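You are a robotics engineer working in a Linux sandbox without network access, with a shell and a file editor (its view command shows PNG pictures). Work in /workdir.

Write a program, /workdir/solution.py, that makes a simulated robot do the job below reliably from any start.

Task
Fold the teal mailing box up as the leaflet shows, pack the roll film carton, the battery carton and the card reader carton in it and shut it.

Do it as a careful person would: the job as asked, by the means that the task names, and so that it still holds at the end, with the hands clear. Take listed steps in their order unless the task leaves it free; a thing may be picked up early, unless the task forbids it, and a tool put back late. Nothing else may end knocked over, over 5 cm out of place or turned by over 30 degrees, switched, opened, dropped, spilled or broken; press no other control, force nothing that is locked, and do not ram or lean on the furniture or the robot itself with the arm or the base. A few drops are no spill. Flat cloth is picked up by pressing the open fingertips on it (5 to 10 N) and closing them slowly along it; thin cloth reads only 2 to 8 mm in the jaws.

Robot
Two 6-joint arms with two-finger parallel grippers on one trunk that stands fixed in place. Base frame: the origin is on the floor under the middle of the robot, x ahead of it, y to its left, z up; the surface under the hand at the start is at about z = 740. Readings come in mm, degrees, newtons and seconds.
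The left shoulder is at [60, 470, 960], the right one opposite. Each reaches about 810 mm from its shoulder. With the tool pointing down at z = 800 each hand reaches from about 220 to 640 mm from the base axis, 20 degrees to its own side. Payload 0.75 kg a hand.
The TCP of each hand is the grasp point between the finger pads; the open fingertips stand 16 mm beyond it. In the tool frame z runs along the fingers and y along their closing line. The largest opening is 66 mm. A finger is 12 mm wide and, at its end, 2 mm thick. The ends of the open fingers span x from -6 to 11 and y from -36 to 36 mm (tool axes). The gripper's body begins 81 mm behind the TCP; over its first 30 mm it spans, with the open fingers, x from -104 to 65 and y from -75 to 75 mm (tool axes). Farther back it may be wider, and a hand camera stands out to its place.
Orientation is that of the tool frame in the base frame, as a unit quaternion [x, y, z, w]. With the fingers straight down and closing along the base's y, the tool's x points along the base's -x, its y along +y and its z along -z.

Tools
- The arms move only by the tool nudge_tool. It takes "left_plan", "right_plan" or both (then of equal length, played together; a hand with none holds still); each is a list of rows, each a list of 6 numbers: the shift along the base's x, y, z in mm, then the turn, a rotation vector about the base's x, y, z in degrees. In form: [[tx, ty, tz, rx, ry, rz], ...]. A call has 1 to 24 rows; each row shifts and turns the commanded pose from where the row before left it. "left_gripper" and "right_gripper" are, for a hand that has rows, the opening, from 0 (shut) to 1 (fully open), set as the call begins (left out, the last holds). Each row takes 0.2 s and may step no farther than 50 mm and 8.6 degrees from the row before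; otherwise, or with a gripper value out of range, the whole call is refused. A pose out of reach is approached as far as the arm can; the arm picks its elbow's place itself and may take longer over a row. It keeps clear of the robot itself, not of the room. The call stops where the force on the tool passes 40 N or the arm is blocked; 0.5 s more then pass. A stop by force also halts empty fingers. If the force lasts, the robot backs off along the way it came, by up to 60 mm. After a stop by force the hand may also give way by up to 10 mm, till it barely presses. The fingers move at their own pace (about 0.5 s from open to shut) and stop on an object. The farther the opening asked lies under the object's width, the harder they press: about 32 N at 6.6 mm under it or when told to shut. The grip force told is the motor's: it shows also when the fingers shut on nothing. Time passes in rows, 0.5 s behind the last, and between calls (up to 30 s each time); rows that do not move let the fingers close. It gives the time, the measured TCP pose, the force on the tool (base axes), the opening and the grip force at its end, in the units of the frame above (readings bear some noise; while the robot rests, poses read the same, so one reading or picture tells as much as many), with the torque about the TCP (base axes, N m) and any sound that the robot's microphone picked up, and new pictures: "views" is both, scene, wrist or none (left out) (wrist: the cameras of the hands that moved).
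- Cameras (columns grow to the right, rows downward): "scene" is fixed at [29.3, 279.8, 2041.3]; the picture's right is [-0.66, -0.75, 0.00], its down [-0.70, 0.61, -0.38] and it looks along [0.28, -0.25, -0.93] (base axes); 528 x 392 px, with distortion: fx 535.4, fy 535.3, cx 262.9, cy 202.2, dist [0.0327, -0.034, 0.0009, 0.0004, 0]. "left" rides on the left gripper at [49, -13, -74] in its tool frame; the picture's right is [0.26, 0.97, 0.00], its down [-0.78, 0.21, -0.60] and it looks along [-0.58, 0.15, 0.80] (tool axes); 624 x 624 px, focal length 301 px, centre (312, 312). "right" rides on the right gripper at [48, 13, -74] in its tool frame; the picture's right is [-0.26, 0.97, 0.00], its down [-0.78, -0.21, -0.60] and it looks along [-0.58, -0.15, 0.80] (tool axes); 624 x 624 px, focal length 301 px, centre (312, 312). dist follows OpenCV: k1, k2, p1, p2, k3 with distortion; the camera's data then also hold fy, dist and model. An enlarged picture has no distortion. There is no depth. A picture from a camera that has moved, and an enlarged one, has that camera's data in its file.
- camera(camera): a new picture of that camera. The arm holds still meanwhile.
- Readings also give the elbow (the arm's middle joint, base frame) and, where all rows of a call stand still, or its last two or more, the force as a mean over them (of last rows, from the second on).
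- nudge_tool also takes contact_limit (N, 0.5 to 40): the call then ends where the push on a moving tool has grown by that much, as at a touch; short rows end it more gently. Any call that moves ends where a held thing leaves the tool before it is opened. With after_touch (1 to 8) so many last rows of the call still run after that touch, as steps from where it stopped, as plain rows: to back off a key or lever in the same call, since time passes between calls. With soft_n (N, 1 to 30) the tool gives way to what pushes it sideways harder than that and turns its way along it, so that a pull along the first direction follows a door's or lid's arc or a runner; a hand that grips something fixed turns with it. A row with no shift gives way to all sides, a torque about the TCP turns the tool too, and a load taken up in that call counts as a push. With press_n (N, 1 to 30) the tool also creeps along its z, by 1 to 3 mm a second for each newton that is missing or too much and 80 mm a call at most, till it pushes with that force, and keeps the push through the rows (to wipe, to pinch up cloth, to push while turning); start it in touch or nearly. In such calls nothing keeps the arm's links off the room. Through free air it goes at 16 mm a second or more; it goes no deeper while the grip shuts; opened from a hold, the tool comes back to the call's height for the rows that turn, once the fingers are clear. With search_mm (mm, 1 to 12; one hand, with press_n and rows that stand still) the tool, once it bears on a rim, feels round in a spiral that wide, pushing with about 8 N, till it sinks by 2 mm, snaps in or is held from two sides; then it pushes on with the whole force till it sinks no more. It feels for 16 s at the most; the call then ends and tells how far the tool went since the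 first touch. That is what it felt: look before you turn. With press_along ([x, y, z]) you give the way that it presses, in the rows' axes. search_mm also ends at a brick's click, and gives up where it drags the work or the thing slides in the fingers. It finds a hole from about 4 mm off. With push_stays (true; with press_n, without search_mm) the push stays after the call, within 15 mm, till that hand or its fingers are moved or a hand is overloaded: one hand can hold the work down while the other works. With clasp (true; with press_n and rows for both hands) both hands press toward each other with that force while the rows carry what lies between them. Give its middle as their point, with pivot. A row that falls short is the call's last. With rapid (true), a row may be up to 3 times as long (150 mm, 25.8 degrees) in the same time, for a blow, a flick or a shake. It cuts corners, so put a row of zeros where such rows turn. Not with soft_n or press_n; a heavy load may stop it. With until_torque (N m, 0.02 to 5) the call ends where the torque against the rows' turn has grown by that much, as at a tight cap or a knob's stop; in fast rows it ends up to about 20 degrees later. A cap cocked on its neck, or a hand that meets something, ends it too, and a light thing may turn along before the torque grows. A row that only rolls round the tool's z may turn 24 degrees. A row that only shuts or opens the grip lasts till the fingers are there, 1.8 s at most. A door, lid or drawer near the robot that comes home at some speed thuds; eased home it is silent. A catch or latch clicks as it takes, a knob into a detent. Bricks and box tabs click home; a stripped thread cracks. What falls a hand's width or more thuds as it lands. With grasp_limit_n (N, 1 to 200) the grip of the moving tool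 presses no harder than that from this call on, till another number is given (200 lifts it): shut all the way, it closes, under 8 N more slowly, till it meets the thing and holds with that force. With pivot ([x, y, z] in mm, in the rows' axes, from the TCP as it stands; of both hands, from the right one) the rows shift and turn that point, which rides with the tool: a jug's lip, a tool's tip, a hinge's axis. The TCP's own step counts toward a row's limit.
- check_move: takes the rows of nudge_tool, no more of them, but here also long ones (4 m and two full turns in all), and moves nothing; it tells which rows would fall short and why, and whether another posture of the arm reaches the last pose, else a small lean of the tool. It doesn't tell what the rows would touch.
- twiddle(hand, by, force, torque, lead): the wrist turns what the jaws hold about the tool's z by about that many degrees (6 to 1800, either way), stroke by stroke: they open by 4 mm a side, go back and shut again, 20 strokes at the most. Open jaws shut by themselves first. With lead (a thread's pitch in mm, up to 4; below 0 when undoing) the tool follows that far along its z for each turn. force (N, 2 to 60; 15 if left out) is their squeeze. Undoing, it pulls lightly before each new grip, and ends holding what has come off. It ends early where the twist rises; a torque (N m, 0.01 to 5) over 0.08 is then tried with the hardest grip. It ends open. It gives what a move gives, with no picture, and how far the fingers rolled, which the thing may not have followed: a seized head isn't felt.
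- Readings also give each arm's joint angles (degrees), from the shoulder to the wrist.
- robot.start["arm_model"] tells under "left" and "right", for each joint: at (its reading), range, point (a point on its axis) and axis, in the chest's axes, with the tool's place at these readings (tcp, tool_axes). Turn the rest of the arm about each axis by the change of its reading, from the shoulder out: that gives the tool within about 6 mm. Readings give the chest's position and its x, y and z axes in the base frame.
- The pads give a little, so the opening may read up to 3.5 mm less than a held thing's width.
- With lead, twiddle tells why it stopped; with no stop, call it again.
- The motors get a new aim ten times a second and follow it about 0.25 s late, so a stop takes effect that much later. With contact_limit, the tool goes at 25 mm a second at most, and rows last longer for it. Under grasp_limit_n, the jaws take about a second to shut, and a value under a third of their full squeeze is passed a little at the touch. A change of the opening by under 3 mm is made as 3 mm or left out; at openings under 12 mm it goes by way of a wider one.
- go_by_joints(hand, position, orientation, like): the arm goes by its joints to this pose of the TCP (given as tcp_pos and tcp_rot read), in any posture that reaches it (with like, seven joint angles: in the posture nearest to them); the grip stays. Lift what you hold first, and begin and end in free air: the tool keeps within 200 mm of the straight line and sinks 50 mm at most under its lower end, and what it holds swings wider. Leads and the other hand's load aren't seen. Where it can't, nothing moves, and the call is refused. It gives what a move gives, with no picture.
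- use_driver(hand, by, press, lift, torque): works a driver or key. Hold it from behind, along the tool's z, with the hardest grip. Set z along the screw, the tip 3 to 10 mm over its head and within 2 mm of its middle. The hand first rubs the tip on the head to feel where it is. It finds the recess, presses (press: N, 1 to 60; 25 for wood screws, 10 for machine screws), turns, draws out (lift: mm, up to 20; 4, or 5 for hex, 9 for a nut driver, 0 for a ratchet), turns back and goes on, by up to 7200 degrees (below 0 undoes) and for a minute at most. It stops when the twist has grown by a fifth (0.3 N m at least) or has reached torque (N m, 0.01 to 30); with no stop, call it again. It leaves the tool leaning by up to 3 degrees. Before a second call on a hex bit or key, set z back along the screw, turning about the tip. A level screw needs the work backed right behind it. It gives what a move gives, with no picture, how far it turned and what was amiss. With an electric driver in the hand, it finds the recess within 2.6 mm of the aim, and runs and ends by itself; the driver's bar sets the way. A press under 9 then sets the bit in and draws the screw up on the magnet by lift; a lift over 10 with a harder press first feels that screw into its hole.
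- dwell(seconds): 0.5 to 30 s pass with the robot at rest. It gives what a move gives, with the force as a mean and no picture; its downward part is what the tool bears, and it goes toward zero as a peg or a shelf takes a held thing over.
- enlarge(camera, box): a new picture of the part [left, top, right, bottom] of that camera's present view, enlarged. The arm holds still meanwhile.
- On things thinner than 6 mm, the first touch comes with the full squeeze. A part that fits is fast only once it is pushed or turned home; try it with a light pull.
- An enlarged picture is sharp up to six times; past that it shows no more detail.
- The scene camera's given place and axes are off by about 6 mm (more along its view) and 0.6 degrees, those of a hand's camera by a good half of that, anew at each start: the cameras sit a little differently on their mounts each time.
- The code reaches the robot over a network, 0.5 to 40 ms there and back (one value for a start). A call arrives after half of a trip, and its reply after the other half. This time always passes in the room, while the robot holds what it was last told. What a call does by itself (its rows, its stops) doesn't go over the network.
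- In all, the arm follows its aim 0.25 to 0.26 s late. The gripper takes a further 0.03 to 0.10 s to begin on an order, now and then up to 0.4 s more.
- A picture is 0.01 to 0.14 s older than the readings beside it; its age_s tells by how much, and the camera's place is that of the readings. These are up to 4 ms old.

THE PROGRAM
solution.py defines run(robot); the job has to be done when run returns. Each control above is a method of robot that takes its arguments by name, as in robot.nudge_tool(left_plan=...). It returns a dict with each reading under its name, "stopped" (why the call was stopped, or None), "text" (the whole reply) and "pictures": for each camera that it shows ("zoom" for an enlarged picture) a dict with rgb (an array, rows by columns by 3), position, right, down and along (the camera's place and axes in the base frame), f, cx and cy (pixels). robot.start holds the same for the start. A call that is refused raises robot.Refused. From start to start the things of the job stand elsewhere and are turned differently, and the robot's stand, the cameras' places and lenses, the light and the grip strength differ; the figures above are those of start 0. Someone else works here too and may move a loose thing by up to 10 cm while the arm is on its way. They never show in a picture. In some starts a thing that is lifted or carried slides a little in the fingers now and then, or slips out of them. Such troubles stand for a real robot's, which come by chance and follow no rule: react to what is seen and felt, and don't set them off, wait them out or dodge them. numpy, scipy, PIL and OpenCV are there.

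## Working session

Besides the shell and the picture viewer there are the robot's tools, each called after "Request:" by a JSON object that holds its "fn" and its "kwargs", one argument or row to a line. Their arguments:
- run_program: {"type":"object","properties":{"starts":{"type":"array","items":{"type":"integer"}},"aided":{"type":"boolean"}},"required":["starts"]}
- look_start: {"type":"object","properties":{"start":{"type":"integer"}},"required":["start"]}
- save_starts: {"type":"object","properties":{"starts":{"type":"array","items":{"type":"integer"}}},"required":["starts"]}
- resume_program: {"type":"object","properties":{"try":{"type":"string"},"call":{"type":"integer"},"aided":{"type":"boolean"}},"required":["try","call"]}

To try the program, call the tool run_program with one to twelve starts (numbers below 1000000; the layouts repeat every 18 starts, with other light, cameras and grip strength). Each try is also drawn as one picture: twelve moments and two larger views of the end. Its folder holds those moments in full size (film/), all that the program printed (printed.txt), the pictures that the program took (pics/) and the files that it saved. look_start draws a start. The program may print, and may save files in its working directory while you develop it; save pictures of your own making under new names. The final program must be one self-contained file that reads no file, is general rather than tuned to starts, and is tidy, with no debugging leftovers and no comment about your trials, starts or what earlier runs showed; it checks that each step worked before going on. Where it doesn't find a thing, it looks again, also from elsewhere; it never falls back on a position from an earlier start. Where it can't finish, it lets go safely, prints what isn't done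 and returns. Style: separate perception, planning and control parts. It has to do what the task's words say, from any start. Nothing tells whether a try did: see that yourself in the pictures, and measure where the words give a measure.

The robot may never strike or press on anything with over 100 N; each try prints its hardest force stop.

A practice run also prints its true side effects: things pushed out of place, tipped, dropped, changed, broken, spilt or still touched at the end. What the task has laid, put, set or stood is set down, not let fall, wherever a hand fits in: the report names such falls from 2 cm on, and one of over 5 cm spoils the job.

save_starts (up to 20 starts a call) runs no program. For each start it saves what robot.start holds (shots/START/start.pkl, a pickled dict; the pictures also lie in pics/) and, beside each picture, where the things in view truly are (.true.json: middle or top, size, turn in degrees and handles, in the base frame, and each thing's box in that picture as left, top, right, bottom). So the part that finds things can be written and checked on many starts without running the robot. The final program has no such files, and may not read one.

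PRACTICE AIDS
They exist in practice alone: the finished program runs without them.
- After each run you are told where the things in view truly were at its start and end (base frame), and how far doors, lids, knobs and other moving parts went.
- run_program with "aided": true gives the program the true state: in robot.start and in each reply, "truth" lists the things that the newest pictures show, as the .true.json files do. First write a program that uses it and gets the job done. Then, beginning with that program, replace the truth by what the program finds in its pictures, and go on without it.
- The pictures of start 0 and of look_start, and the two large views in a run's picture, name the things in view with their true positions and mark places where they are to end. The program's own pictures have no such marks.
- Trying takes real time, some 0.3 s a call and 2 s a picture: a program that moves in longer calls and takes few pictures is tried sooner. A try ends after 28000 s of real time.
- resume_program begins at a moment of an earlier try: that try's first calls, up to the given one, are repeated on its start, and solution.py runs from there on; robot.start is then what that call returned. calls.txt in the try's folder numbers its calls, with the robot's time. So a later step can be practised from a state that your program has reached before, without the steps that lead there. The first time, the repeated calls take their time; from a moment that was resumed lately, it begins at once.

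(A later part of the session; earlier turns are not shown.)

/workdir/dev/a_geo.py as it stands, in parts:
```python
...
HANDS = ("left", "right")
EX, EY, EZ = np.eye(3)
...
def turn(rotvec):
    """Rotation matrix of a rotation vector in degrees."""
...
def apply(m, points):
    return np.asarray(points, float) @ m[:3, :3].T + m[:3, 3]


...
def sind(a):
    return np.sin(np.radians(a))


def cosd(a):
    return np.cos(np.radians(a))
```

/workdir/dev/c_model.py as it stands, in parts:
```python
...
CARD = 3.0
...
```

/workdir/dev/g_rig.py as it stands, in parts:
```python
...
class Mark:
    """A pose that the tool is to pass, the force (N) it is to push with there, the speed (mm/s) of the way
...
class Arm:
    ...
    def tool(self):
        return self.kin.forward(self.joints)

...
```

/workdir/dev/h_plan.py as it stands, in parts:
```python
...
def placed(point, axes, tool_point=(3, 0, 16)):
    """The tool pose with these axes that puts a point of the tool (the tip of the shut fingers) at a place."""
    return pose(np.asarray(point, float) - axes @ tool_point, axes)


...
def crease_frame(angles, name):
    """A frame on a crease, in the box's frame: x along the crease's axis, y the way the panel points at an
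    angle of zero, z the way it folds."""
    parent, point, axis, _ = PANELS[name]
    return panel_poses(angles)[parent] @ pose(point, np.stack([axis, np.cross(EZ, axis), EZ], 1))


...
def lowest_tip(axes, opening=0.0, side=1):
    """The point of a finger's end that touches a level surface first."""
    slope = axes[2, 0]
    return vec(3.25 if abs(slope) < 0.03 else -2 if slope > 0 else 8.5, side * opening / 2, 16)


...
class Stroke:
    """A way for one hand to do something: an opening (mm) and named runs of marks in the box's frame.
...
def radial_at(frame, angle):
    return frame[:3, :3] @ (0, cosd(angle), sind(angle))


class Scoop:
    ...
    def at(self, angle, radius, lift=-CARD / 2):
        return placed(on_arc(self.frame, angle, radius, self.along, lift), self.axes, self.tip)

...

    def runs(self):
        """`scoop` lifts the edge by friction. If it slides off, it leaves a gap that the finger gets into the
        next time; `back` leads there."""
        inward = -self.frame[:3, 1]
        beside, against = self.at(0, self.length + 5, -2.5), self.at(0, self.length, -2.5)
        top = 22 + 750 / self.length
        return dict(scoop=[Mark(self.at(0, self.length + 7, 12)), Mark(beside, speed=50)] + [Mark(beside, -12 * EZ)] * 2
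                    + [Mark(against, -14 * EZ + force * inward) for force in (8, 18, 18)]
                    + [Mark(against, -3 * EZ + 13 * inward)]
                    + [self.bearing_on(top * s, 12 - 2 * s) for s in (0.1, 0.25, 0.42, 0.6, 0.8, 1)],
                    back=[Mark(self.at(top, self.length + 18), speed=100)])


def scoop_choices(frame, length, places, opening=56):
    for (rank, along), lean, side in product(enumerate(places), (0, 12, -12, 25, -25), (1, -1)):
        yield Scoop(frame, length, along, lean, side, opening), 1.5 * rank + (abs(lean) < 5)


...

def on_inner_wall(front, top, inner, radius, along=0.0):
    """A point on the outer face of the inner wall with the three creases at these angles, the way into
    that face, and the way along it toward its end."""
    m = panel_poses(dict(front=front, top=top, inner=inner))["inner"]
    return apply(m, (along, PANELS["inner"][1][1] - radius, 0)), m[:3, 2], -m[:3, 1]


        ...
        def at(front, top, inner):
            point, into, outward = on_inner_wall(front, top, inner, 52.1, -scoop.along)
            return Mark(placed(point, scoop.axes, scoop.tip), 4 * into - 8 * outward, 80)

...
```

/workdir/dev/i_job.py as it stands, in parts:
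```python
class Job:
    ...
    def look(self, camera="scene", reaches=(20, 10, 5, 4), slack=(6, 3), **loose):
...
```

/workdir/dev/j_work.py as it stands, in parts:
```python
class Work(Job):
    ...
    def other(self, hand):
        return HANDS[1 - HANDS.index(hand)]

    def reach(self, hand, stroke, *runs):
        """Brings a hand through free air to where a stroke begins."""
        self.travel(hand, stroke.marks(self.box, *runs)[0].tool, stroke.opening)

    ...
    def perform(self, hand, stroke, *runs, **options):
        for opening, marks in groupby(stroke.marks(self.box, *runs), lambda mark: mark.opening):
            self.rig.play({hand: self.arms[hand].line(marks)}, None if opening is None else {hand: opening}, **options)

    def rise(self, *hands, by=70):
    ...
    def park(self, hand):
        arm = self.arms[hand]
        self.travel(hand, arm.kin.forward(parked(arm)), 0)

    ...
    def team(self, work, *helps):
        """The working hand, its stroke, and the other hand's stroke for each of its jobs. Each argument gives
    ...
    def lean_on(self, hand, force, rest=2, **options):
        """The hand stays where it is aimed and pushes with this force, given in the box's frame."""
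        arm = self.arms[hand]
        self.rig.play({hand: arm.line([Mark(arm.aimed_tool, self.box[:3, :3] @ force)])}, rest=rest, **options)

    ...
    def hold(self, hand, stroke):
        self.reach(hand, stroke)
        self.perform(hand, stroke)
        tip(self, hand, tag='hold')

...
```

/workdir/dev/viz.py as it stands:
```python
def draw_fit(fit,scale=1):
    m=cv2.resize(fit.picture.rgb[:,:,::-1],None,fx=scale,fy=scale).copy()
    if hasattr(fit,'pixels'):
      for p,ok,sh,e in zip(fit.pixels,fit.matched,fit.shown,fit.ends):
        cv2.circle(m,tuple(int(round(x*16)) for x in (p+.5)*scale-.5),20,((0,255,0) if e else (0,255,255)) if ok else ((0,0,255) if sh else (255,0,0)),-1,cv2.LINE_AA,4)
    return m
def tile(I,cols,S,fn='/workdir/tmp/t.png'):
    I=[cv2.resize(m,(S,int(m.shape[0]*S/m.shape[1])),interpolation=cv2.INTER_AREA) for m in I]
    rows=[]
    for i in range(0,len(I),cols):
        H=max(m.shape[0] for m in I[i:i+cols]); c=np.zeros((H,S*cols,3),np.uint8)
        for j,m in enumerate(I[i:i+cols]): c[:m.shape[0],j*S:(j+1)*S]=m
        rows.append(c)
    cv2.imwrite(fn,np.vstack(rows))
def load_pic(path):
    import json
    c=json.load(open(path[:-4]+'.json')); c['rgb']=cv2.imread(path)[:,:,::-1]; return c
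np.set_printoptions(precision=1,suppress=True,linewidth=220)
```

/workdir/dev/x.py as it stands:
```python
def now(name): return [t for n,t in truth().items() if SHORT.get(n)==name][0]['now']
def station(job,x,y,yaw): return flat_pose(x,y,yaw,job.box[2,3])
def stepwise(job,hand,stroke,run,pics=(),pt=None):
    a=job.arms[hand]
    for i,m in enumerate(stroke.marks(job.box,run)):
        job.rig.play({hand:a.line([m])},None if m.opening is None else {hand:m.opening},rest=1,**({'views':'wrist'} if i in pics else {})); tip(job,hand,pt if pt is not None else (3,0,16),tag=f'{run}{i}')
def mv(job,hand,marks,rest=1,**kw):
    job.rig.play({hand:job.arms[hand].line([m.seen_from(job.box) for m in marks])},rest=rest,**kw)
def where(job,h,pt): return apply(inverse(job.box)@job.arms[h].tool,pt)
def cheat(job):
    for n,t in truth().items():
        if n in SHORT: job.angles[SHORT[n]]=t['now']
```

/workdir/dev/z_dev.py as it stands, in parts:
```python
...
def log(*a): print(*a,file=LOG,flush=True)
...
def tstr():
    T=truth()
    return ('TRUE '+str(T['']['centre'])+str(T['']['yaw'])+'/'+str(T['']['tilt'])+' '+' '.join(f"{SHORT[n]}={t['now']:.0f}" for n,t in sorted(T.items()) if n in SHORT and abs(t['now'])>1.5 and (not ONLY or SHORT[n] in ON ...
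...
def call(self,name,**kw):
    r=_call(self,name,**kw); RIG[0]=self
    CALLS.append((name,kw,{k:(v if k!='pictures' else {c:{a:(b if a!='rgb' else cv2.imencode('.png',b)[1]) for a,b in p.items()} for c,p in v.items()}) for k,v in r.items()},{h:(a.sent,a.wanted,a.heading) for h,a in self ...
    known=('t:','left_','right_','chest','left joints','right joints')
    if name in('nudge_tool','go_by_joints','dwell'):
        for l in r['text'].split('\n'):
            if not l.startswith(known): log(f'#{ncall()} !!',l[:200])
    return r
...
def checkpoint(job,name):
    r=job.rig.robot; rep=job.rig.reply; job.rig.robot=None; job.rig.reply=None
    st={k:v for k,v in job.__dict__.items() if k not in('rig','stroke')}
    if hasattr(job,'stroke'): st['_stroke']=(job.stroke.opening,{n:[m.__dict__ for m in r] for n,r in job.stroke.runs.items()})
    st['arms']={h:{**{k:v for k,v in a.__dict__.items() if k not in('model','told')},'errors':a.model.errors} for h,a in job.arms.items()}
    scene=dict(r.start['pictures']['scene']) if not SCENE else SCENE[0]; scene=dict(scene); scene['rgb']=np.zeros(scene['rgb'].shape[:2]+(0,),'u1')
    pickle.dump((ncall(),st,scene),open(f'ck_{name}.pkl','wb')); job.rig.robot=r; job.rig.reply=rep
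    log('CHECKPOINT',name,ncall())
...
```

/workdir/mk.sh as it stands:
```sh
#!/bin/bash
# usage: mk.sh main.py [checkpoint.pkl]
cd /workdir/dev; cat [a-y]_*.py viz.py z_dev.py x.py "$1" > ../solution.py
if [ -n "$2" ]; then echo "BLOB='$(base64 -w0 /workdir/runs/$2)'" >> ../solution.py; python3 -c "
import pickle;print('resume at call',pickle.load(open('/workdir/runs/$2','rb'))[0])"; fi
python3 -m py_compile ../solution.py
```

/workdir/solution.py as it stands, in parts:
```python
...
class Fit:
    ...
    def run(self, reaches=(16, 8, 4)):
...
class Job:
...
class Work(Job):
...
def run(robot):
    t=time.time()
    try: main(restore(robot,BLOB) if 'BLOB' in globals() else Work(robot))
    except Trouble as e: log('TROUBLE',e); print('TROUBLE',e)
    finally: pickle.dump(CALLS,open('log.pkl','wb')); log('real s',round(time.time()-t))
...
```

View /workdir/runs/041_start5/film.png

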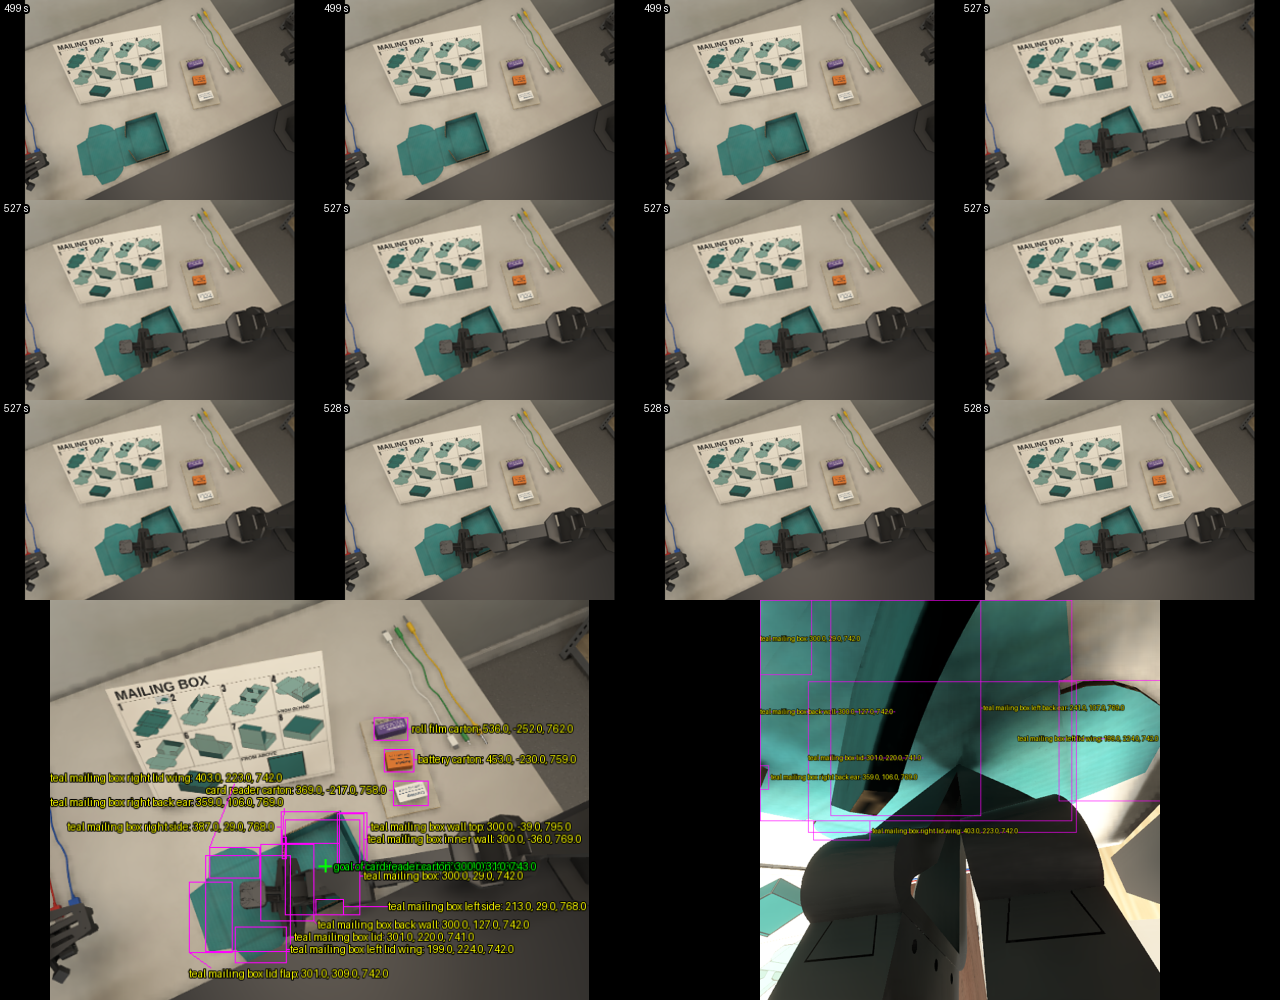

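```bash
cd /workdir && python3 - <<'E'
s=open('dev/h_plan.py').read()
s=s.replace('''def on_inner_wall(''','''def levers(angles, name, length, places, deepest, press=24):
    """Strokes that fold a panel with one finger holding down the panel it hangs on. The jaws pinch between that
    fingertip and the free edge and rock over, which lifts the edge; then the outer finger takes it all the way."""
    frame = crease_frame(angles, name)
    back = 61 - length
    for scoop, cost in scoop_choices(frame, length, places, 64):
        side = np.sign(scoop.axes[:, 1] @ frame[:3, 1])

        def rocked(rock, opening, height=0.0, force=0.0, **more):
            axes = turn(frame[:3, 0] * (rock + 11)) @ scoop.axes
            pivot = apply(frame, (scoop.along, -back, CARD / 2 + height))
            return Mark(placed(pivot, axes, lowest_tip(axes, opening, -side)), -force * EZ, **more)

        def lifted(angle):
            y, z = back + length * cosd(angle), length * sind(angle) - 2
            return rocked(np.degrees(np.arctan2(z, y)), np.hypot(y, z), 0, press, speed=30)

        yield Stroke(64, cost,
                     press=[rocked(-2, 64, 15), rocked(-2, 64, speed=40), rocked(-2, 64, 0, press)],
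                     pinch=[rocked(-2, 61, 0, press, opening=0)] * 5,
                     lift=[lifted(a) for a in (5, 12, 20, 30, 42, 54)],
                     back=[rocked(38, 64, 0, 6, opening=64)] * 2 + [Mark(scoop.at(40, length + 14), opening=64)],
                     fold=[Mark(scoop.at(16, length + 6), speed=80), Mark(scoop.at(20, length - 2), speed=80)]
                     + [Mark(scoop.at(a, length - 8), speed=80) for a in np.linspace(34, deepest, 12)],
                     ease=[Mark(scoop.at(a, length - 8)) for a in np.arange(deepest - 18, 55, -18)])


def on_inner_wall(''')
open('dev/h_plan.py','w').write(s)
E
cat > dev/m1.py <<'E'
def main(job):
    ONLY.extend(['back','lid','flap','wingR','wingL'])
    job.park('left'); 
    name='wingR'
    hand, stroke, holding = job.team(lambda arm: levers(job.angles, name, 45, (-207,-195), 172), job.holding([(0,40),(0,20)]))
    job.hold(job.other(hand), holding)
    job.reach(hand,stroke); job.hand,job.stroke=hand,stroke; checkpoint(job,'w0')
    side=np.sign(stroke.runs['press'][0].tool[0,1]); a=job.arms[hand]
    def rep(tag):
        o=a.opening; log(tag,'outer',where(job,hand,(3,side*o/2,16)),'inner',where(job,hand,(3,-side*o/2,16)),'F',a.force@job.box[:3,:3],'o',o,job.rig.reply[hand+'_gripper_force'],tstr())
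    job.perform(hand,stroke,'press',rest=1); rep('press')
    job.perform(hand,stroke,'pinch',grasp_limit_n=15); rep('pinch')
    for m in stroke.runs['lift']: mv(job,hand,[m],rest=0); rep('lift')
    job.perform(hand,stroke,'back',grasp_limit_n=200); rep('back')
    for m in stroke.runs['fold']: mv(job,hand,[m],rest=0); rep('fold')
    job.lean_on(hand,-10*EZ,views='wrist'); rep('pressed')
    job.lean_on(hand,-20*EZ); rep('pressed')
    job.perform(hand,stroke,'ease'); rep('eased')
    job.angles[name]=85
    job.rise(*HANDS); job.look(wingR=15)
    job.rig.call('dwell',seconds=20); job.look(wingR=15)
    checkpoint(job,'wingR')
E
./mk.sh m1.py 040_start5/ck_low.pkl
```

```text
resume at call 226
```

Request:
{"fn": "resume_program", "kwargs": {
  "try": "040_start5",
  "call": 226,
  "aided": true
}}

```text
start 5: the program crashed; ended at 518 s after 1 calls; force stops 0; side effects: none; picture: runs/042_start5/film.png
truly, at the start (base frame, mm): teal mailing box middle [352.0, 77.0, 741.0], turned -2.0 degrees; roll film carton middle [536.0, -252.0, 762.0], turned 82.0 degrees; teal mailing box inside top [352.0, 79.0, 743.0], turned -2.0 degrees; battery carton middle [453.0, -230.0, 759.0], turned 73.0 degrees; card reader carton middle [369.0, -217.0, 758.0], turned 81.0 degrees; teal mailing box front wall middle [348.0, -21.0, 741.0], turned to -0.0 degrees (shut 90.0, open 0.0); teal mailing box wall top middle [347.0, -51.0, 741.0], turned to -0.0 degrees (shut 90.0, open 0.0); teal mailing box left side middle [239.0, 82.0, 741.0], turned to -0.0 degrees (shut 90.0, open 0.0); teal mailing box right side middle [465.0, 73.0, 741.0], turned to -0.0 degrees (shut 90.0, open 0.0); teal mailing box back wall middle [356.0, 176.0, 741.0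], turned to -0.0 degrees (shut 90.0, open 0.0); teal mailing box inner wall middle [345.0, -80.0, 741.0], turned to -0.0 degrees (shut 90.0, open 0.0); teal mailing box left front ear middle [235.0, -15.0, 741.0], turned to -0.0 degrees (shut 90.0, open 0.0); teal mailing box right front ear middle [461.0, -25.0, 741.0], turned to -0.0 degrees (shut 90.0, open 0.0); teal mailing box left back ear middle [243.0, 180.0, 741.0], turned to 0.0 degrees (shut 90.0, open 0.0); teal mailing box right back ear middle [469.0, 170.0, 741.0], turned to 0.0 degrees (shut 90.0, open 0.0); mail order leaflet middle [633.0, 101.0, 873.0], turned -103.0 degrees
truly, at the end (base frame, mm): teal mailing box middle [300.0, 29.0, 742.0], turned 0.0 degrees; roll film carton middle [536.0, -252.0, 762.0], turned 82.0 degrees; teal mailing box inside top [300.0, 31.0, 743.0], turned 0.0 degrees; battery carton middle [453.0, -230.0, 759.0], turned 73.0 degrees; card reader carton middle [369.0, -217.0, 758.0], turned 81.0 degrees; yellow plug middle [439.0, -451.0, 747.0], turned -90.0 degrees; green plug middle [447.0, -414.0, 746.0], turned -90.0 degrees; blue plug middle [449.0, 560.0, 746.0], turned -90.0 degrees; teal mailing box lid flap middle [301.0, 309.0, 742.0], turned to 0.0 degrees (shut 90.0, open 0.0); white plug middle [450.0, -380.0, 745.0], turned -90.0 degrees; red plug middle [449.0, 600.0, 746.0], turned -90.0 degrees; teal mailing box lid middle [301.0, 220.0, 741.0], turned to 0.3 degrees (shut 90.0, open 0.0); teal mailing box right lid wing middle [403.0, 223.0, 742.0], turned to 0.3 degrees (shut 90.0, open 0.0); teal mailing box left lid wing middle [199.0, 224.0, 742.0], turned to 0.4 degrees (shut 90.0, open 0.0); mail order work board middle [453.0, -233.0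, 744.0], turned 78.0 degrees; blue lead middle [620.0, 560.0, 743.0]
truly, parts that move: teal mailing box front wall turns from 90 (shut) to 0 (open) degrees: -0 at the start, -0 to 89.5 on the way, 89.5 at the end; teal mailing box wall top turns from 90 (shut) to 0 (open) degrees: -0 at the start, -0 to 84.1 on the way, 84.1 at the end; teal mailing box left side turns from 90 (shut) to 0 (open) degrees: -0 at the start, -0 to 89.1 on the way, 89.1 at the end; teal mailing box right side turns from 90 (shut) to 0 (open) degrees: -0 at the start, -0 to 89.1 on the way, 89.1 at the end; teal mailing box back wall turns from 90 (shut) to 0 (open) degrees: -0 at the start, -0.4 to -0 on the way, -0.4 at the end; teal mailing box inner wall turns from 90 (shut) to 0 (open) degrees: -0 at the start, -0 to 95.1 on the way, 95.1 at the end; teal mailing box left front ear turns from 90 (shut) to 0 (open) degrees: -0 at the start, -0 to -0 on the way, -0 at the end; teal mailing box right front ear turns from 90 (shut) to 0 (open) degrees: -0 at the start, -0 to -0 on the way, -0 at the end
Traceback (most recent call last):
  File "solution.py", line 1558, in run
    try: main(restore(robot,BLOB) if 'BLOB' in globals() else Work(robot))
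         ~~~~^^^^^^^^^^^^^^^^^^^^^^^^^^^^^^^^^^^^^^^^^^^^^^^^^^^^^^^^^^^^^
  File "solution.py", line 1577, in main
    hand, stroke, holding = job.team(lambda arm: levers(job.angles, name, 45, (-207,-195), 172), job.holding([(0,40),(0,20)]))
                            ~~~~~~~~^^^^^^^^^^^^^^^^^^^^^^^^^^^^^^^^^^^^^^^^^^^^^^^^^^^^^^^^^^^^^^^^^^^^^^^^^^^^^^^^^^^^^^^^^^
  File "solution.py", line 1363, in team
    choices = rated(arm, work(arm), self.box, room)
  File "solution.py", line 899, in rated
    for stroke in strokes:
                  ^^^^^^^
  File "solution.py", line 1073, in levers
    pinch=[rocked(-2, 61, 0, press, opening=0)] * 5,
           ~~~~~~^^^^^^^^^^^^^^^^^^^^^^^^^^^^^
TypeError: levers.<locals>.rocked() got multiple values for argument 'opening'
```

```bash
cd /workdir && cut -c1-250 runs/042_start5/log.txt
```

```text
real s 6
```

```bash
cd /workdir && python3 - <<'E'
s=open('dev/h_plan.py').read()
s=s.replace('''        def rocked(rock, opening, height=0.0, force=0.0, **more):''','''        def rocked(rock, span, height=0.0, force=0.0, **more):''').replace("lowest_tip(axes, opening, -side)), -force * EZ, **more)","lowest_tip(axes, span, -side)), -force * EZ, **more)")
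open('dev/h_plan.py','w').write(s)
E
cat > dry.py <<'E'
# dry run of solution.py with a perfect robot and no pictures
import os,sys
os.makedirs('/workdir/tmp/dry',exist_ok=True); os.chdir('/workdir/tmp/dry')
exec(open('/workdir/solution.py').read())
class R:
    start={'pictures':{}}
class Rep(dict):
    def __missing__(s,k): return 0
def _call(self,name,**kw):
    for h,a in self.arms.items():
        a.readings=a.wanted
        if h+'_gripper' in kw: a.opening=kw[h+'_gripper']*66
    self.reply=Rep(stopped=None,text='',pictures={}); N[0]+=1; T[0]+=0.5+0.2*len(kw.get('left_plan') or kw.get('right_plan') or []); return self.reply
N=[0];T=[0]
Job.look=lambda *a,**k: None
def get_under(self,hand,stroke): self.reach(hand,stroke); self.perform(hand,stroke,'scoop')
Work.get_under=get_under
exec(os.environ.get('PRE',''))
run(R()); print('calls',N[0],'sim s',round(T[0]))
print(''.join(l for l in open('log.txt') if l.startswith(('team','TROUBLE','real'))))
E
./mk.sh m1.py 040_start5/ck_low.pkl; python3 dry.py
```

```text
resume at call 226
calls 32 sim s 44
team left 9.1
real s 1
```

Request:
{"fn": "resume_program", "kwargs": {
  "try": "040_start5",
  "call": 226,
  "aided": true
}}

```text
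start 5: the program ran to its end; ended at 581 s after 34 calls; force stops 0; side effects: none; picture: runs/043_start5/film.png
truly, at the start (base frame, mm): teal mailing box middle [352.0, 77.0, 741.0], turned -2.0 degrees; roll film carton middle [536.0, -252.0, 762.0], turned 82.0 degrees; teal mailing box inside top [352.0, 79.0, 743.0], turned -2.0 degrees; battery carton middle [453.0, -230.0, 759.0], turned 73.0 degrees; card reader carton middle [369.0, -217.0, 758.0], turned 81.0 degrees; teal mailing box front wall middle [348.0, -21.0, 741.0], turned to -0.0 degrees (shut 90.0, open 0.0); teal mailing box wall top middle [347.0, -51.0, 741.0], turned to -0.0 degrees (shut 90.0, open 0.0); teal mailing box left side middle [239.0, 82.0, 741.0], turned to -0.0 degrees (shut 90.0, open 0.0); teal mailing box right side middle [465.0, 73.0, 741.0], turned to -0.0 degrees (shut 90.0, open 0.0); teal mailing box back wall middle [356.0, 176.0, 741.0], turned to -0.0 degrees (shut 90.0, open 0.0); teal mailing box inner wall middle [345.0, -80.0, 741.0], turned to -0.0 degrees (shut 90.0, open 0.0); teal mailing box left front ear middle [235.0, -15.0, 741.0], turned to -0.0 degrees (shut 90.0, open 0.0); teal mailing box right front ear middle [461.0, -25.0, 741.0], turned to -0.0 degrees (shut 90.0, open 0.0); teal mailing box left back ear middle [243.0, 180.0, 741.0], turned to 0.0 degrees (shut 90.0, open 0.0); teal mailing box right back ear middle [469.0, 170.0, 741.0], turned to 0.0 degrees (shut 90.0, open 0.0); mail order leaflet middle [633.0, 101.0, 873.0], turned -103.0 degrees
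truly, at the end (base frame, mm): teal mailing box middle [298.0, 31.0, 741.0], turned 2.0 degrees; roll film carton middle [536.0, -252.0, 762.0], turned 82.0 degrees; teal mailing box inside top [298.0, 32.0, 743.0], turned 2.0 degrees; battery carton middle [453.0, -230.0, 759.0], turned 73.0 degrees; card reader carton middle [369.0, -217.0, 758.0], turned 81.0 degrees; teal mailing box wall top middle [301.0, -38.0, 795.0], turned to 84.0 degrees (shut 90.0, open 0.0); teal mailing box left back ear middle [236.0, 106.0, 769.0], turned to 70.5 degrees (shut 90.0, open 0.0); teal mailing box inner wall middle [301.0, -34.0, 769.0], turned to 95.2 degrees (shut 90.0, open 0.0); teal mailing box right back ear middle [354.0, 110.0, 769.0], turned to 72.4 degrees (shut 90.0, open 0.0); teal mailing box left side middle [211.0, 27.0, 768.0], turned to 89.0 degrees (shut 90.0, open 0.0); teal mailing box right side middle [385.0, 34.0, 768.0], turned to 89.0 degrees (shut 90.0, open 0.0); teal mailing box front wall middle [301.0, -41.0, 768.0], turned to 89.5 degrees (shut 90.0, open 0.0); teal mailing box back wall middle [294.0, 129.0, 742.0], turned to 0.0 degrees (shut 90.0, open 0.0); teal mailing box left front ear middle [243.0, -40.0, 769.0], turned to 89.6 degrees (shut 90.0, open 0.0); teal mailing box right front ear middle [358.0, -36.0, 769.0], turned to 89.6 degrees (shut 90.0, open 0.0); teal mailing box right lid wing middle [392.0, 229.0, 747.0], turned to 16.3 degrees (shut 90.0, open 0.0)
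truly, parts that move: teal mailing box front wall turns from 90 (shut) to 0 (open) degrees: -0 at the start, -0 to 89.5 on the way, 89.5 at the end; teal mailing box wall top turns from 90 (shut) to 0 (open) degrees: -0 at the start, -0 to 84.1 on the way, 84 at the end; teal mailing box left side turns from 90 (shut) to 0 (open) degrees: -0 at the start, -0 to 89.1 on the way, 89 at the end; teal mailing box right side turns from 90 (shut) to 0 (open) degrees: -0 at the start, -0 to 89.1 on the way, 89 at the end; teal mailing box back wall turns from 90 (shut) to 0 (open) degrees: -0 at the start, -0.4 to 0.1 on the way, 0 at the end; teal mailing box inner wall turns from 90 (shut) to 0 (open) degrees: -0 at the start, -0 to 95.2 on the way, 95.2 at the end; teal mailing box left front ear turns from 90 (shut) to 0 (open) degrees: -0 at the start, -0 to 89.6 on the way, 89.6 at the end; teal mailing box right front ear turns from 90 (shut) to 0 (open) degrees: -0 at the start, -0 to 89.6 on the way, 89.6 at the end
```

```bash
cd /workdir && cut -c1-250 runs/043_start5/log.txt
```

```text
team left 9.1
#229 hold right tip [-0.7 23.9  5.6] err [-0.7 -0.8  0.9] F [ 4.2  5.2 25.3] o 0.0 TRUE [300.0, 29.0, 741.0]0.0/0 
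CHECKPOINT w0 230
press outer [130.5 194.3   0.5] inner [ 66.6 194.5   2.9] F [ 6.6 -4.1 22.5] o 64.0 0.0 TRUE [300.0, 29.0, 741.0]0.0/0 
pinch outer [124.5 195.3   1.6] inner [ 75.5 195.4   2.9] F [ 7.6 -2.9  5. ] o 49.0 8.1 TRUE [300.0, 29.0, 741.0]0.0/0 wingR=2
lift outer [122.9 196.3   4.5] inner [ 81.3 196.2   3.1] F [14.  -5.5  5.1] o 41.6 10.8 TRUE [299.0, 29.0, 741.0]1.0/0 wingR=6
lift outer [121.3 196.6   8.6] inner [ 80.1 196.3   3.4] F [14.6 -5.6  4.2] o 41.6 12.5 TRUE [299.0, 30.0, 741.0]1.0/0 wingR=11
lift outer [119.  197.6  12.6] inner [ 78.4 197.1   3.4] F [13.8 -5.1  2.8] o 41.6 12.4 TRUE [299.0, 30.0, 741.0]1.0/0 wingR=16
lift outer [115.9 198.   18.2] inner [ 76.8 197.4   4. ] F [13.6 -7.6  1.5] o 41.6 12.4 TRUE [299.0, 30.0, 741.0]1.0/0 wingR=24
lift outer [109.7 199.1  25.4] inner [ 81.5 198.8   9.3] F [14.  -5.5  2.6] o 32.4 11.4 TRUE [298.0, 30.0, 741.0]2.0/0 wingR=34
lift outer [105.  198.6  31.1] inner [ 80.8 198.3  11.4] F [10.5 -2.  15.3] o 31.2 11.7 TRUE [298.0, 30.0, 741.0]2.0/0 wingR=43
back outer [130.8 192.9  42.3] inner [ 67.6 193.1  53.8] F [-8.4  4.4  2. ] o 64.2 0.1 TRUE [298.0, 30.0, 741.0]2.0/0 wingR=16
fold outer [134.9 192.   18.1] inner [ 71.8 192.   30. ] F [-5.1  3.1  3.8] o 64.2 0.1 TRUE [298.0, 30.0, 741.0]2.0/0 wingR=16
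fold outer [126.6 192.1  16.7] inner [ 63.6 192.3  28.9] F [ 9.6 -5.9 -4.1] o 64.2 0.1 TRUE [298.0, 30.0, 741.0]2.0/0 wingR=16
fold outer [117.  192.1  23.8] inner [ 53.9 192.3  36. ] F [ 9.4 -5.9 -4.2] o 64.2 0.0 TRUE [298.0, 30.0, 741.0]2.0/0 wingR=16
fold outer [112.  192.7  31.2] inner [ 48.9 192.9  43.1] F [ 8.5 -5.5 -5.1] o 64.2 0.1 TRUE [298.0, 30.0, 741.0]2.0/0 wingR=16
fold outer [105.1 192.9  36.3] inner [ 42.  193.1  48.2] F [ 8.8 -6.4 -4.1] o 64.2 0.0 TRUE [298.0, 30.0, 741.0]2.0/0 wingR=16
fold outer [ 98.6 192.   39.5] inner [ 35.6 192.2  51.5] F [ 8.4 -5.  -3.8] o 64.2 0.0 TRUE [298.0, 30.0, 741.0]2.0/0 wingR=16
fold outer [ 90.2 191.9  41.7] inner [ 27.2 192.2  53.7] F [ 7.9 -5.8 -2.7] o 64.2 0.0 TRUE [298.0, 30.0, 741.0]2.0/0 wingR=16
fold outer [ 83.3 192.7  41.8] inner [ 20.2 192.9  53.7] F [ 8.4 -5.4 -4.6] o 64.2 0.1 TRUE [298.0, 30.0, 741.0]2.0/0 wingR=16
fold outer [ 74.9 193.1  40.5] inner [ 11.8 193.2  52.5] F [ 8.1 -6.1 -3.6] o 64.2 0.1 TRUE [298.0, 30.0, 741.0]2.0/0 wingR=16
fold outer [ 67.6 192.4  38.4] inner [  4.5 192.7  50.2] F [ 7.8 -5.6 -4.1] o 64.2 0.0 TRUE [298.0, 30.0, 741.0]2.0/0 wingR=16
fold outer [ 61.3 192.9  33.7] inner [ -1.8 192.8  45.6] F [ 8.3 -6.  -4. ] o 64.2 0.1 TRUE [298.0, 30.0, 741.0]2.0/0 wingR=16
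fold outer [ 55.5 192.4  27.8] inner [ -7.7 192.4  39.3] F [ 2.6 -1.2  3.8] o 64.2 0.0 TRUE [298.0, 30.0, 741.0]2.0/0 wingR=16
fold outer [ 51.5 192.8  20.5] inner [-11.7 192.9  32. ] F [ 2.  -1.2  3.4] o 64.2 0.1 TRUE [298.0, 30.0, 741.0]2.0/0 wingR=16
fold outer [ 48.7 193.3  12.3] inner [-14.4 193.3  24. ] F [ 2.7 -1.   3.5] o 64.2 0.1 TRUE [298.0, 30.0, 741.0]2.0/0 wingR=16
pressed outer [ 45.2 195.3   6.4] inner [-17.8 195.6  18.8] F [ 1.4 -1.8  3.9] o 64.2 0.1 TRUE [298.0, 30.0, 741.0]2.0/0 wingR=16
pressed outer [ 44.2 196.3   3.2] inner [-18.8 196.8  15.8] F [ 3.2 -1.9  7.1] o 64.2 0.1 TRUE [298.0, 30.0, 741.0]2.0/0 wingR=16
eased outer [101.6 193.4  37.4] inner [ 38.6 193.2  49.5] F [-7.5  4.4  2.3] o 64.2 0.0 TRUE [298.0, 30.0, 741.0]2.0/0 wingR=16
#258 fit scene share 0.59 n 151 box [302.1  34.8 739.5] 2.6 front=90 top=90 inner=90 sideL=88 earFL=90 earBL=71 sideR=89 wingR=69 earFR=90 earBR=73 TRUE [298.0, 31.0, 741.0]2.0/0 wingR=16
#260 fit scene share 0.61 n 158 box [302.2  34.8 739.5] 2.6 front=90 top=90 inner=90 sideL=88 earFL=90 earBL=70 sideR=89 wingR=56 earFR=90 earBR=73 TRUE [298.0, 31.0, 741.0]2.0/0 wingR=16
CHECKPOINT wingR 260
real s 108
```

```bash
cd /workdir && python3 - <<'E'
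s=open('dev/h_plan.py').read()
s=s.replace('''    def runs(self):
        """`scoop` lifts''','''    def behind(self, angle, depth=9.0, beyond=0.0):
        """Reaching this far down behind the panel's edge."""
        slant = min(angle + 17, 90)
        return self.at(angle, self.length + beyond - depth * sind(slant), -CARD / 2 - depth * cosd(slant))

    def runs(self):
        """`scoop` lifts''')
s=s.replace('''            y, z = back + length * cosd(angle), length * sind(angle) - 2
            return rocked(np.degrees(np.arctan2(z, y)), np.hypot(y, z), 0, press, speed=30)''','''            return rocked(angle, length + 2, 0, press, back=3, speed=30)''')
s=s.replace('''def rocked(rock, span, height=0.0, force=0.0, **more):''','''def rocked(rock, span, height=0.0, force=0.0, back=61 - length, **more):''').replace("    back = 61 - length\n","")
s=s.replace('''                     pinch=[rocked(-2, 61, 0, press, opening=0)] * 5,
                     lift=[lifted(a) for a in (5, 12, 20, 30, 42, 54)],
                     back=[rocked(38, 64, 0, 6, opening=64)] * 2 + [Mark(scoop.at(40, length + 14), opening=64)],
                     fold=[Mark(scoop.at(16, length + 6), speed=80), Mark(scoop.at(20, length - 2), speed=80)]
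                     + [Mark(scoop.at(a, length - 8), speed=80) for a in np.linspace(34, deepest, 12)],''','''                     pinch=[rocked(-2, 61, 0, press, opening=0)] * 3 + [rocked(-1, 54, 0, press, back=9, opening=0)] * 2,
                     lift=[lifted(a) for a in (3, 10, 18, 27, 36, 44)],
                     back=[rocked(36, 64, 4, back=8, opening=64)] * 2 + [Mark(scoop.at(25, length + 14), opening=64)],
                     fold=[Mark(scoop.behind(15, beyond=9), speed=80), Mark(scoop.behind(16), speed=60)]
                     + [Mark(scoop.behind(a), -4 * radial_at(frame, a), 80) for a in np.linspace(24, deepest, 14)],''')
s=s.replace("deepest, press=24","deepest, press=28")
open('dev/h_plan.py','w').write(s)
E
./mk.sh m1.py 040_start5/ck_low.pkl; python3 dry.py
```

```text
resume at call 226
calls 34 sim s 46
team left 4.5
real s 1
```

Request:
{"fn": "resume_program", "kwargs": {
  "try": "040_start5",
  "call": 226,
  "aided": true
}}

```text
start 5: the program ran to its end; ended at 582 s after 36 calls; force stops 0; side effects: none; picture: runs/044_start5/film.png
truly, at the start (base frame, mm): teal mailing box middle [352.0, 77.0, 741.0], turned -2.0 degrees; roll film carton middle [536.0, -252.0, 762.0], turned 82.0 degrees; teal mailing box inside top [352.0, 79.0, 743.0], turned -2.0 degrees; battery carton middle [453.0, -230.0, 759.0], turned 73.0 degrees; card reader carton middle [369.0, -217.0, 758.0], turned 81.0 degrees; teal mailing box front wall middle [348.0, -21.0, 741.0], turned to -0.0 degrees (shut 90.0, open 0.0); teal mailing box wall top middle [347.0, -51.0, 741.0], turned to -0.0 degrees (shut 90.0, open 0.0); teal mailing box left side middle [239.0, 82.0, 741.0], turned to -0.0 degrees (shut 90.0, open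 0.0); teal mailing box right side middle [465.0, 73.0, 741.0], turned to -0.0 degrees (shut 90.0, open 0.0); teal mailing box back wall middle [356.0, 176.0, 741.0], turned to -0.0 degrees (shut 90.0, open 0.0); teal mailing box inner wall middle [345.0, -80.0, 741.0], turned to -0.0 degrees (shut 90.0, open 0.0); teal mailing box left front ear middle [235.0, -15.0, 741.0], turned to -0.0 degrees (shut 90.0, open 0.0); teal mailing box right front ear middle [461.0, -25.0, 741.0], turned to -0.0 degrees (shut 90.0, open 0.0); teal mailing box left back ear middle [243.0, 180.0, 741.0], turned to 0.0 degrees (shut 90.0, open 0.0); teal mailing box right back ear middle [469.0, 170.0, 741.0], turned to 0.0 degrees (shut 90.0, open 0.0); mail order leaflet middle [633.0, 101.0, 873.0], turned -103.0 degrees
truly, at the end (base frame, mm): teal mailing box middle [300.0, 31.0, 742.0], turned 1.0 degrees; roll film carton middle [536.0, -252.0, 762.0], turned 82.0 degrees; teal mailing box inside top [300.0, 32.0, 743.0], turned 1.0 degrees; battery carton middle [453.0, -230.0, 759.0], turned 73.0 degrees; card reader carton middle [369.0, -217.0, 758.0], turned 81.0 degrees; teal mailing box wall top middle [301.0, -38.0, 795.0], turned to 84.0 degrees (shut 90.0, open 0.0); teal mailing box inner wall middle [301.0, -34.0, 769.0], turned to 95.2 degrees (shut 90.0, open 0.0); teal mailing box left back ear middle [239.0, 108.0, 769.0], turned to 70.5 degrees (shut 90.0, open 0.0); teal mailing box right back ear middle [358.0, 108.0, 769.0], turned to 72.4 degrees (shut 90.0, open 0.0); teal mailing box left side middle [213.0, 30.0, 768.0], turned to 89.0 degrees (shut 90.0, open 0.0); teal mailing box front wall middle [301.0, -41.0, 768.0], turned to 89.5 degrees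 (shut 90.0, open 0.0); teal mailing box right lid wing middle [379.0, 226.0, 761.0], turned to 91.7 degrees (shut 90.0, open 0.0); teal mailing box right side middle [387.0, 32.0, 768.0], turned to 89.0 degrees (shut 90.0, open 0.0); teal mailing box left front ear middle [243.0, -39.0, 769.0], turned to 89.6 degrees (shut 90.0, open 0.0); teal mailing box back wall middle [299.0, 129.0, 742.0], turned to 0.0 degrees (shut 90.0, open 0.0); teal mailing box lid middle [297.0, 222.0, 742.0], turned to -0.0 degrees (shut 90.0, open 0.0)
truly, parts that move: teal mailing box front wall turns from 90 (shut) to 0 (open) degrees: -0 at the start, -0 to 89.5 on the way, 89.5 at the end; teal mailing box wall top turns from 90 (shut) to 0 (open) degrees: -0 at the start, -0 to 84.1 on the way, 84 at the end; teal mailing box left side turns from 90 (shut) to 0 (open) degrees: -0 at the start, -0 to 89.1 on the way, 89 at the end; teal mailing box right side turns from 90 (shut) to 0 (open) degrees: -0 at the start, -0 to 89.1 on the way, 89 at the end; teal mailing box back wall turns from 90 (shut) to 0 (open) degrees: -0 at the start, -0.4 to 1.8 on the way, 0 at the end; teal mailing box inner wall turns from 90 (shut) to 0 (open) degrees: -0 at the start, -0 to 95.2 on the way, 95.2 at the end; teal mailing box left front ear turns from 90 (shut) to 0 (open) degrees: -0 at the start, -0 to 89.6 on the way, 89.6 at the end; teal mailing box right front ear turns from 90 (shut) to 0 (open) degrees: -0 at the start, -0 to -0 on the way, -0 at the end
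```

```bash
cd /workdir && cut -c1-250 runs/044_start5/log.txt
```

```text
team left 4.5
#229 hold right tip [-1.1 24.7  6. ] err [-1.1  0.3  0.7] F [ 4.8  4.5 27.8] o 0.0 TRUE [300.0, 29.0, 741.0]0.0/0 
CHECKPOINT w0 230
press outer [130.3 211.4   1.3] inner [ 66.3 211.6   3.6] F [ 5.3 -3.7 26. ] o 64.0 0.0 TRUE [300.0, 29.0, 741.0]0.0/0 
pinch outer [126.5 211.6   3.4] inner [ 76.5 211.9   4.4] F [ 5.6 -2.3 12.4] o 50.0 10.9 TRUE [300.0, 29.0, 741.0]0.0/0 wingR=3
lift outer [125.9 211.4   5.7] inner [ 81.7 211.6   3.6] F [ 9.  -4.5 11.4] o 44.2 10.1 TRUE [300.0, 29.0, 741.0]0.0/0 wingR=6
lift outer [125.1 211.8  11.4] inner [ 84.5 211.9   4.4] F [ 9.4 -5.  10.8] o 41.2 14.4 TRUE [300.0, 29.0, 741.0]0.0/0 wingR=13
lift outer [123.1 211.6  17.2] inner [ 83.9 211.8   4.8] F [ 9.4 -6.8  8.1] o 41.2 12.4 TRUE [300.0, 29.0, 741.0]0.0/0 wingR=21
lift outer [120.2 211.4  23.6] inner [ 83.4 211.6   5.1] F [ 9.4 -6.7  8.2] o 41.2 12.7 TRUE [300.0, 29.0, 741.0]0.0/0 wingR=30
lift outer [116.1 211.3  28.9] inner [ 83.1 211.3   5.4] F [ 3.5 -1.4 20.3] o 40.6 11.3 TRUE [300.0, 29.0, 741.0]0.0/0 wingR=39
lift outer [111.9 211.   33.5] inner [ 82.4 211.    5.6] F [ 5.  -0.7 21.2] o 40.6 11.4 TRUE [300.0, 29.0, 741.0]0.0/0 wingR=47
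back outer [139.5 210.3  29.5] inner [ 77.  210.2  41.3] F [-8.3  5.2  0.3] o 63.6 0.1 TRUE [300.0, 29.0, 741.0]0.0/0 wingR=18
fold outer [135.5 210.1  10.6] inner [ 73.  210.1  22.5] F [ 2.7 -1.7  3.3] o 63.6 0.1 TRUE [300.0, 29.0, 741.0]0.0/0 wingR=18
fold outer [126.9 209.5   7.1] inner [ 64.5 209.6  19.1] F [ 9.6 -6.2 -4.6] o 63.6 0.1 TRUE [300.0, 29.0, 741.0]0.0/0 wingR=18
fold outer [122.6 209.4  11.5] inner [ 59.8 209.5  23.8] F [ 9.3 -5.7 -6.2] o 64.0 0.6 TRUE [300.0, 29.0, 741.0]0.0/0 wingR=20
fold outer [119.6 209.3  19.7] inner [ 56.6 209.7  31.9] F [10.2 -6.6 -5.9] o 64.2 1.4 TRUE [300.0, 29.0, 741.0]0.0/0 wingR=29
fold outer [115.6 209.1  26.5] inner [ 52.4 209.5  38.5] F [10.4 -6.6 -6.2] o 64.4 1.1 TRUE [300.0, 29.0, 741.0]0.0/0 wingR=38
fold outer [111.3 208.7  32.7] inner [ 48.  209.   44.4] F [11.5 -6.4 -5.7] o 64.4 2.0 TRUE [300.0, 29.0, 741.0]0.0/0 back=2 wingR=46
fold outer [102.8 209.9  37.8] inner [ 39.5 210.2  49.5] F [11.1 -6.8 -4.5] o 64.4 1.6 TRUE [299.0, 29.0, 741.0]1.0/0 wingR=58
fold outer [ 95.6 210.4  39.7] inner [ 32.3 210.8  51.5] F [12.2 -7.7 -3.4] o 64.4 1.6 TRUE [299.0, 29.0, 741.0]1.0/0 wingR=68
fold outer [ 89.6 210.7  40.7] inner [ 26.5 211.   52.5] F [12.5 -6.  -3.1] o 64.2 1.5 TRUE [299.0, 29.0, 741.0]1.0/0 wingR=76
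fold outer [ 84.4 210.4  42.3] inner [ 21.3 210.7  53.8] F [10.7 -6.  -1.7] o 64.2 1.3 TRUE [299.0, 30.0, 741.0]1.0/0 wingR=83
fold outer [ 78.  210.7  42.2] inner [ 14.7 210.4  53. ] F [10.2 -6.5 -1.3] o 64.2 1.5 TRUE [299.0, 30.0, 741.0]1.0/0 wingR=92
fold outer [ 72.5 210.8  39.1] inner [  9.4 210.5  49.8] F [10.6 -5.7 -0.5] o 64.0 1.2 TRUE [299.0, 30.0, 741.0]1.0/0 wingR=101
fold outer [ 67.6 210.4  35.8] inner [  4.5 210.2  46.5] F [10.1 -5.5  1.4] o 64.0 1.0 TRUE [299.0, 30.0, 741.0]1.0/0 wingR=110
fold outer [ 62.8 209.9  29.1] inner [ -0.3 209.6  39.7] F [ 4.2 -0.9  6.4] o 64.0 0.7 TRUE [299.0, 30.0, 741.0]1.0/0 wingR=123
fold outer [ 58.3 209.8  23.7] inner [ -4.4 209.5  34.5] F [ 2.5 -0.1  7. ] o 63.6 0.0 TRUE [299.0, 30.0, 741.0]1.0/0 wingR=136
fold outer [ 55.4 209.9  16.6] inner [ -6.8 209.6  27.6] F [ 2.1 -1.6  9.3] o 63.2 0.1 TRUE [299.0, 30.0, 741.0]1.0/0 wingR=150
pressed outer [ 51.9 210.7  10.9] inner [-11.  210.3  22.8] F [ 4.  -2.2  5.6] o 64.0 1.0 TRUE [299.0, 30.0, 741.0]1.0/0 wingR=165
pressed outer [ 50.5 211.2   7.6] inner [-12.  210.9  19.4] F [ 4.3 -3.  12.1] o 63.6 0.2 TRUE [299.0, 30.0, 741.0]1.0/0 wingR=172
eased outer [102.4 210.7  38.5] inner [ 39.9 210.4  50.2] F [-9.   4.8  0.9] o 63.6 0.0 TRUE [299.0, 30.0, 741.0]1.0/0 wingR=92
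#260 fit scene share 0.63 n 163 box [303.4  34.6 739.5] 1.1 front=90 top=90 inner=90 sideL=88 earFL=90 earBL=71 sideR=89 wingR=92 earFR=90 earBR=73 TRUE [300.0, 31.0, 742.0]1.0/0 wingR=92
#262 fit scene share 0.65 n 170 box [303.6  34.5 739.5] 1.1 front=90 top=90 inner=90 sideL=88 earFL=90 earBL=70 sideR=89 wingR=92 earFR=90 earBR=73 TRUE [300.0, 31.0, 742.0]1.0/0 wingR=92
CHECKPOINT wingR 262
real s 104
```

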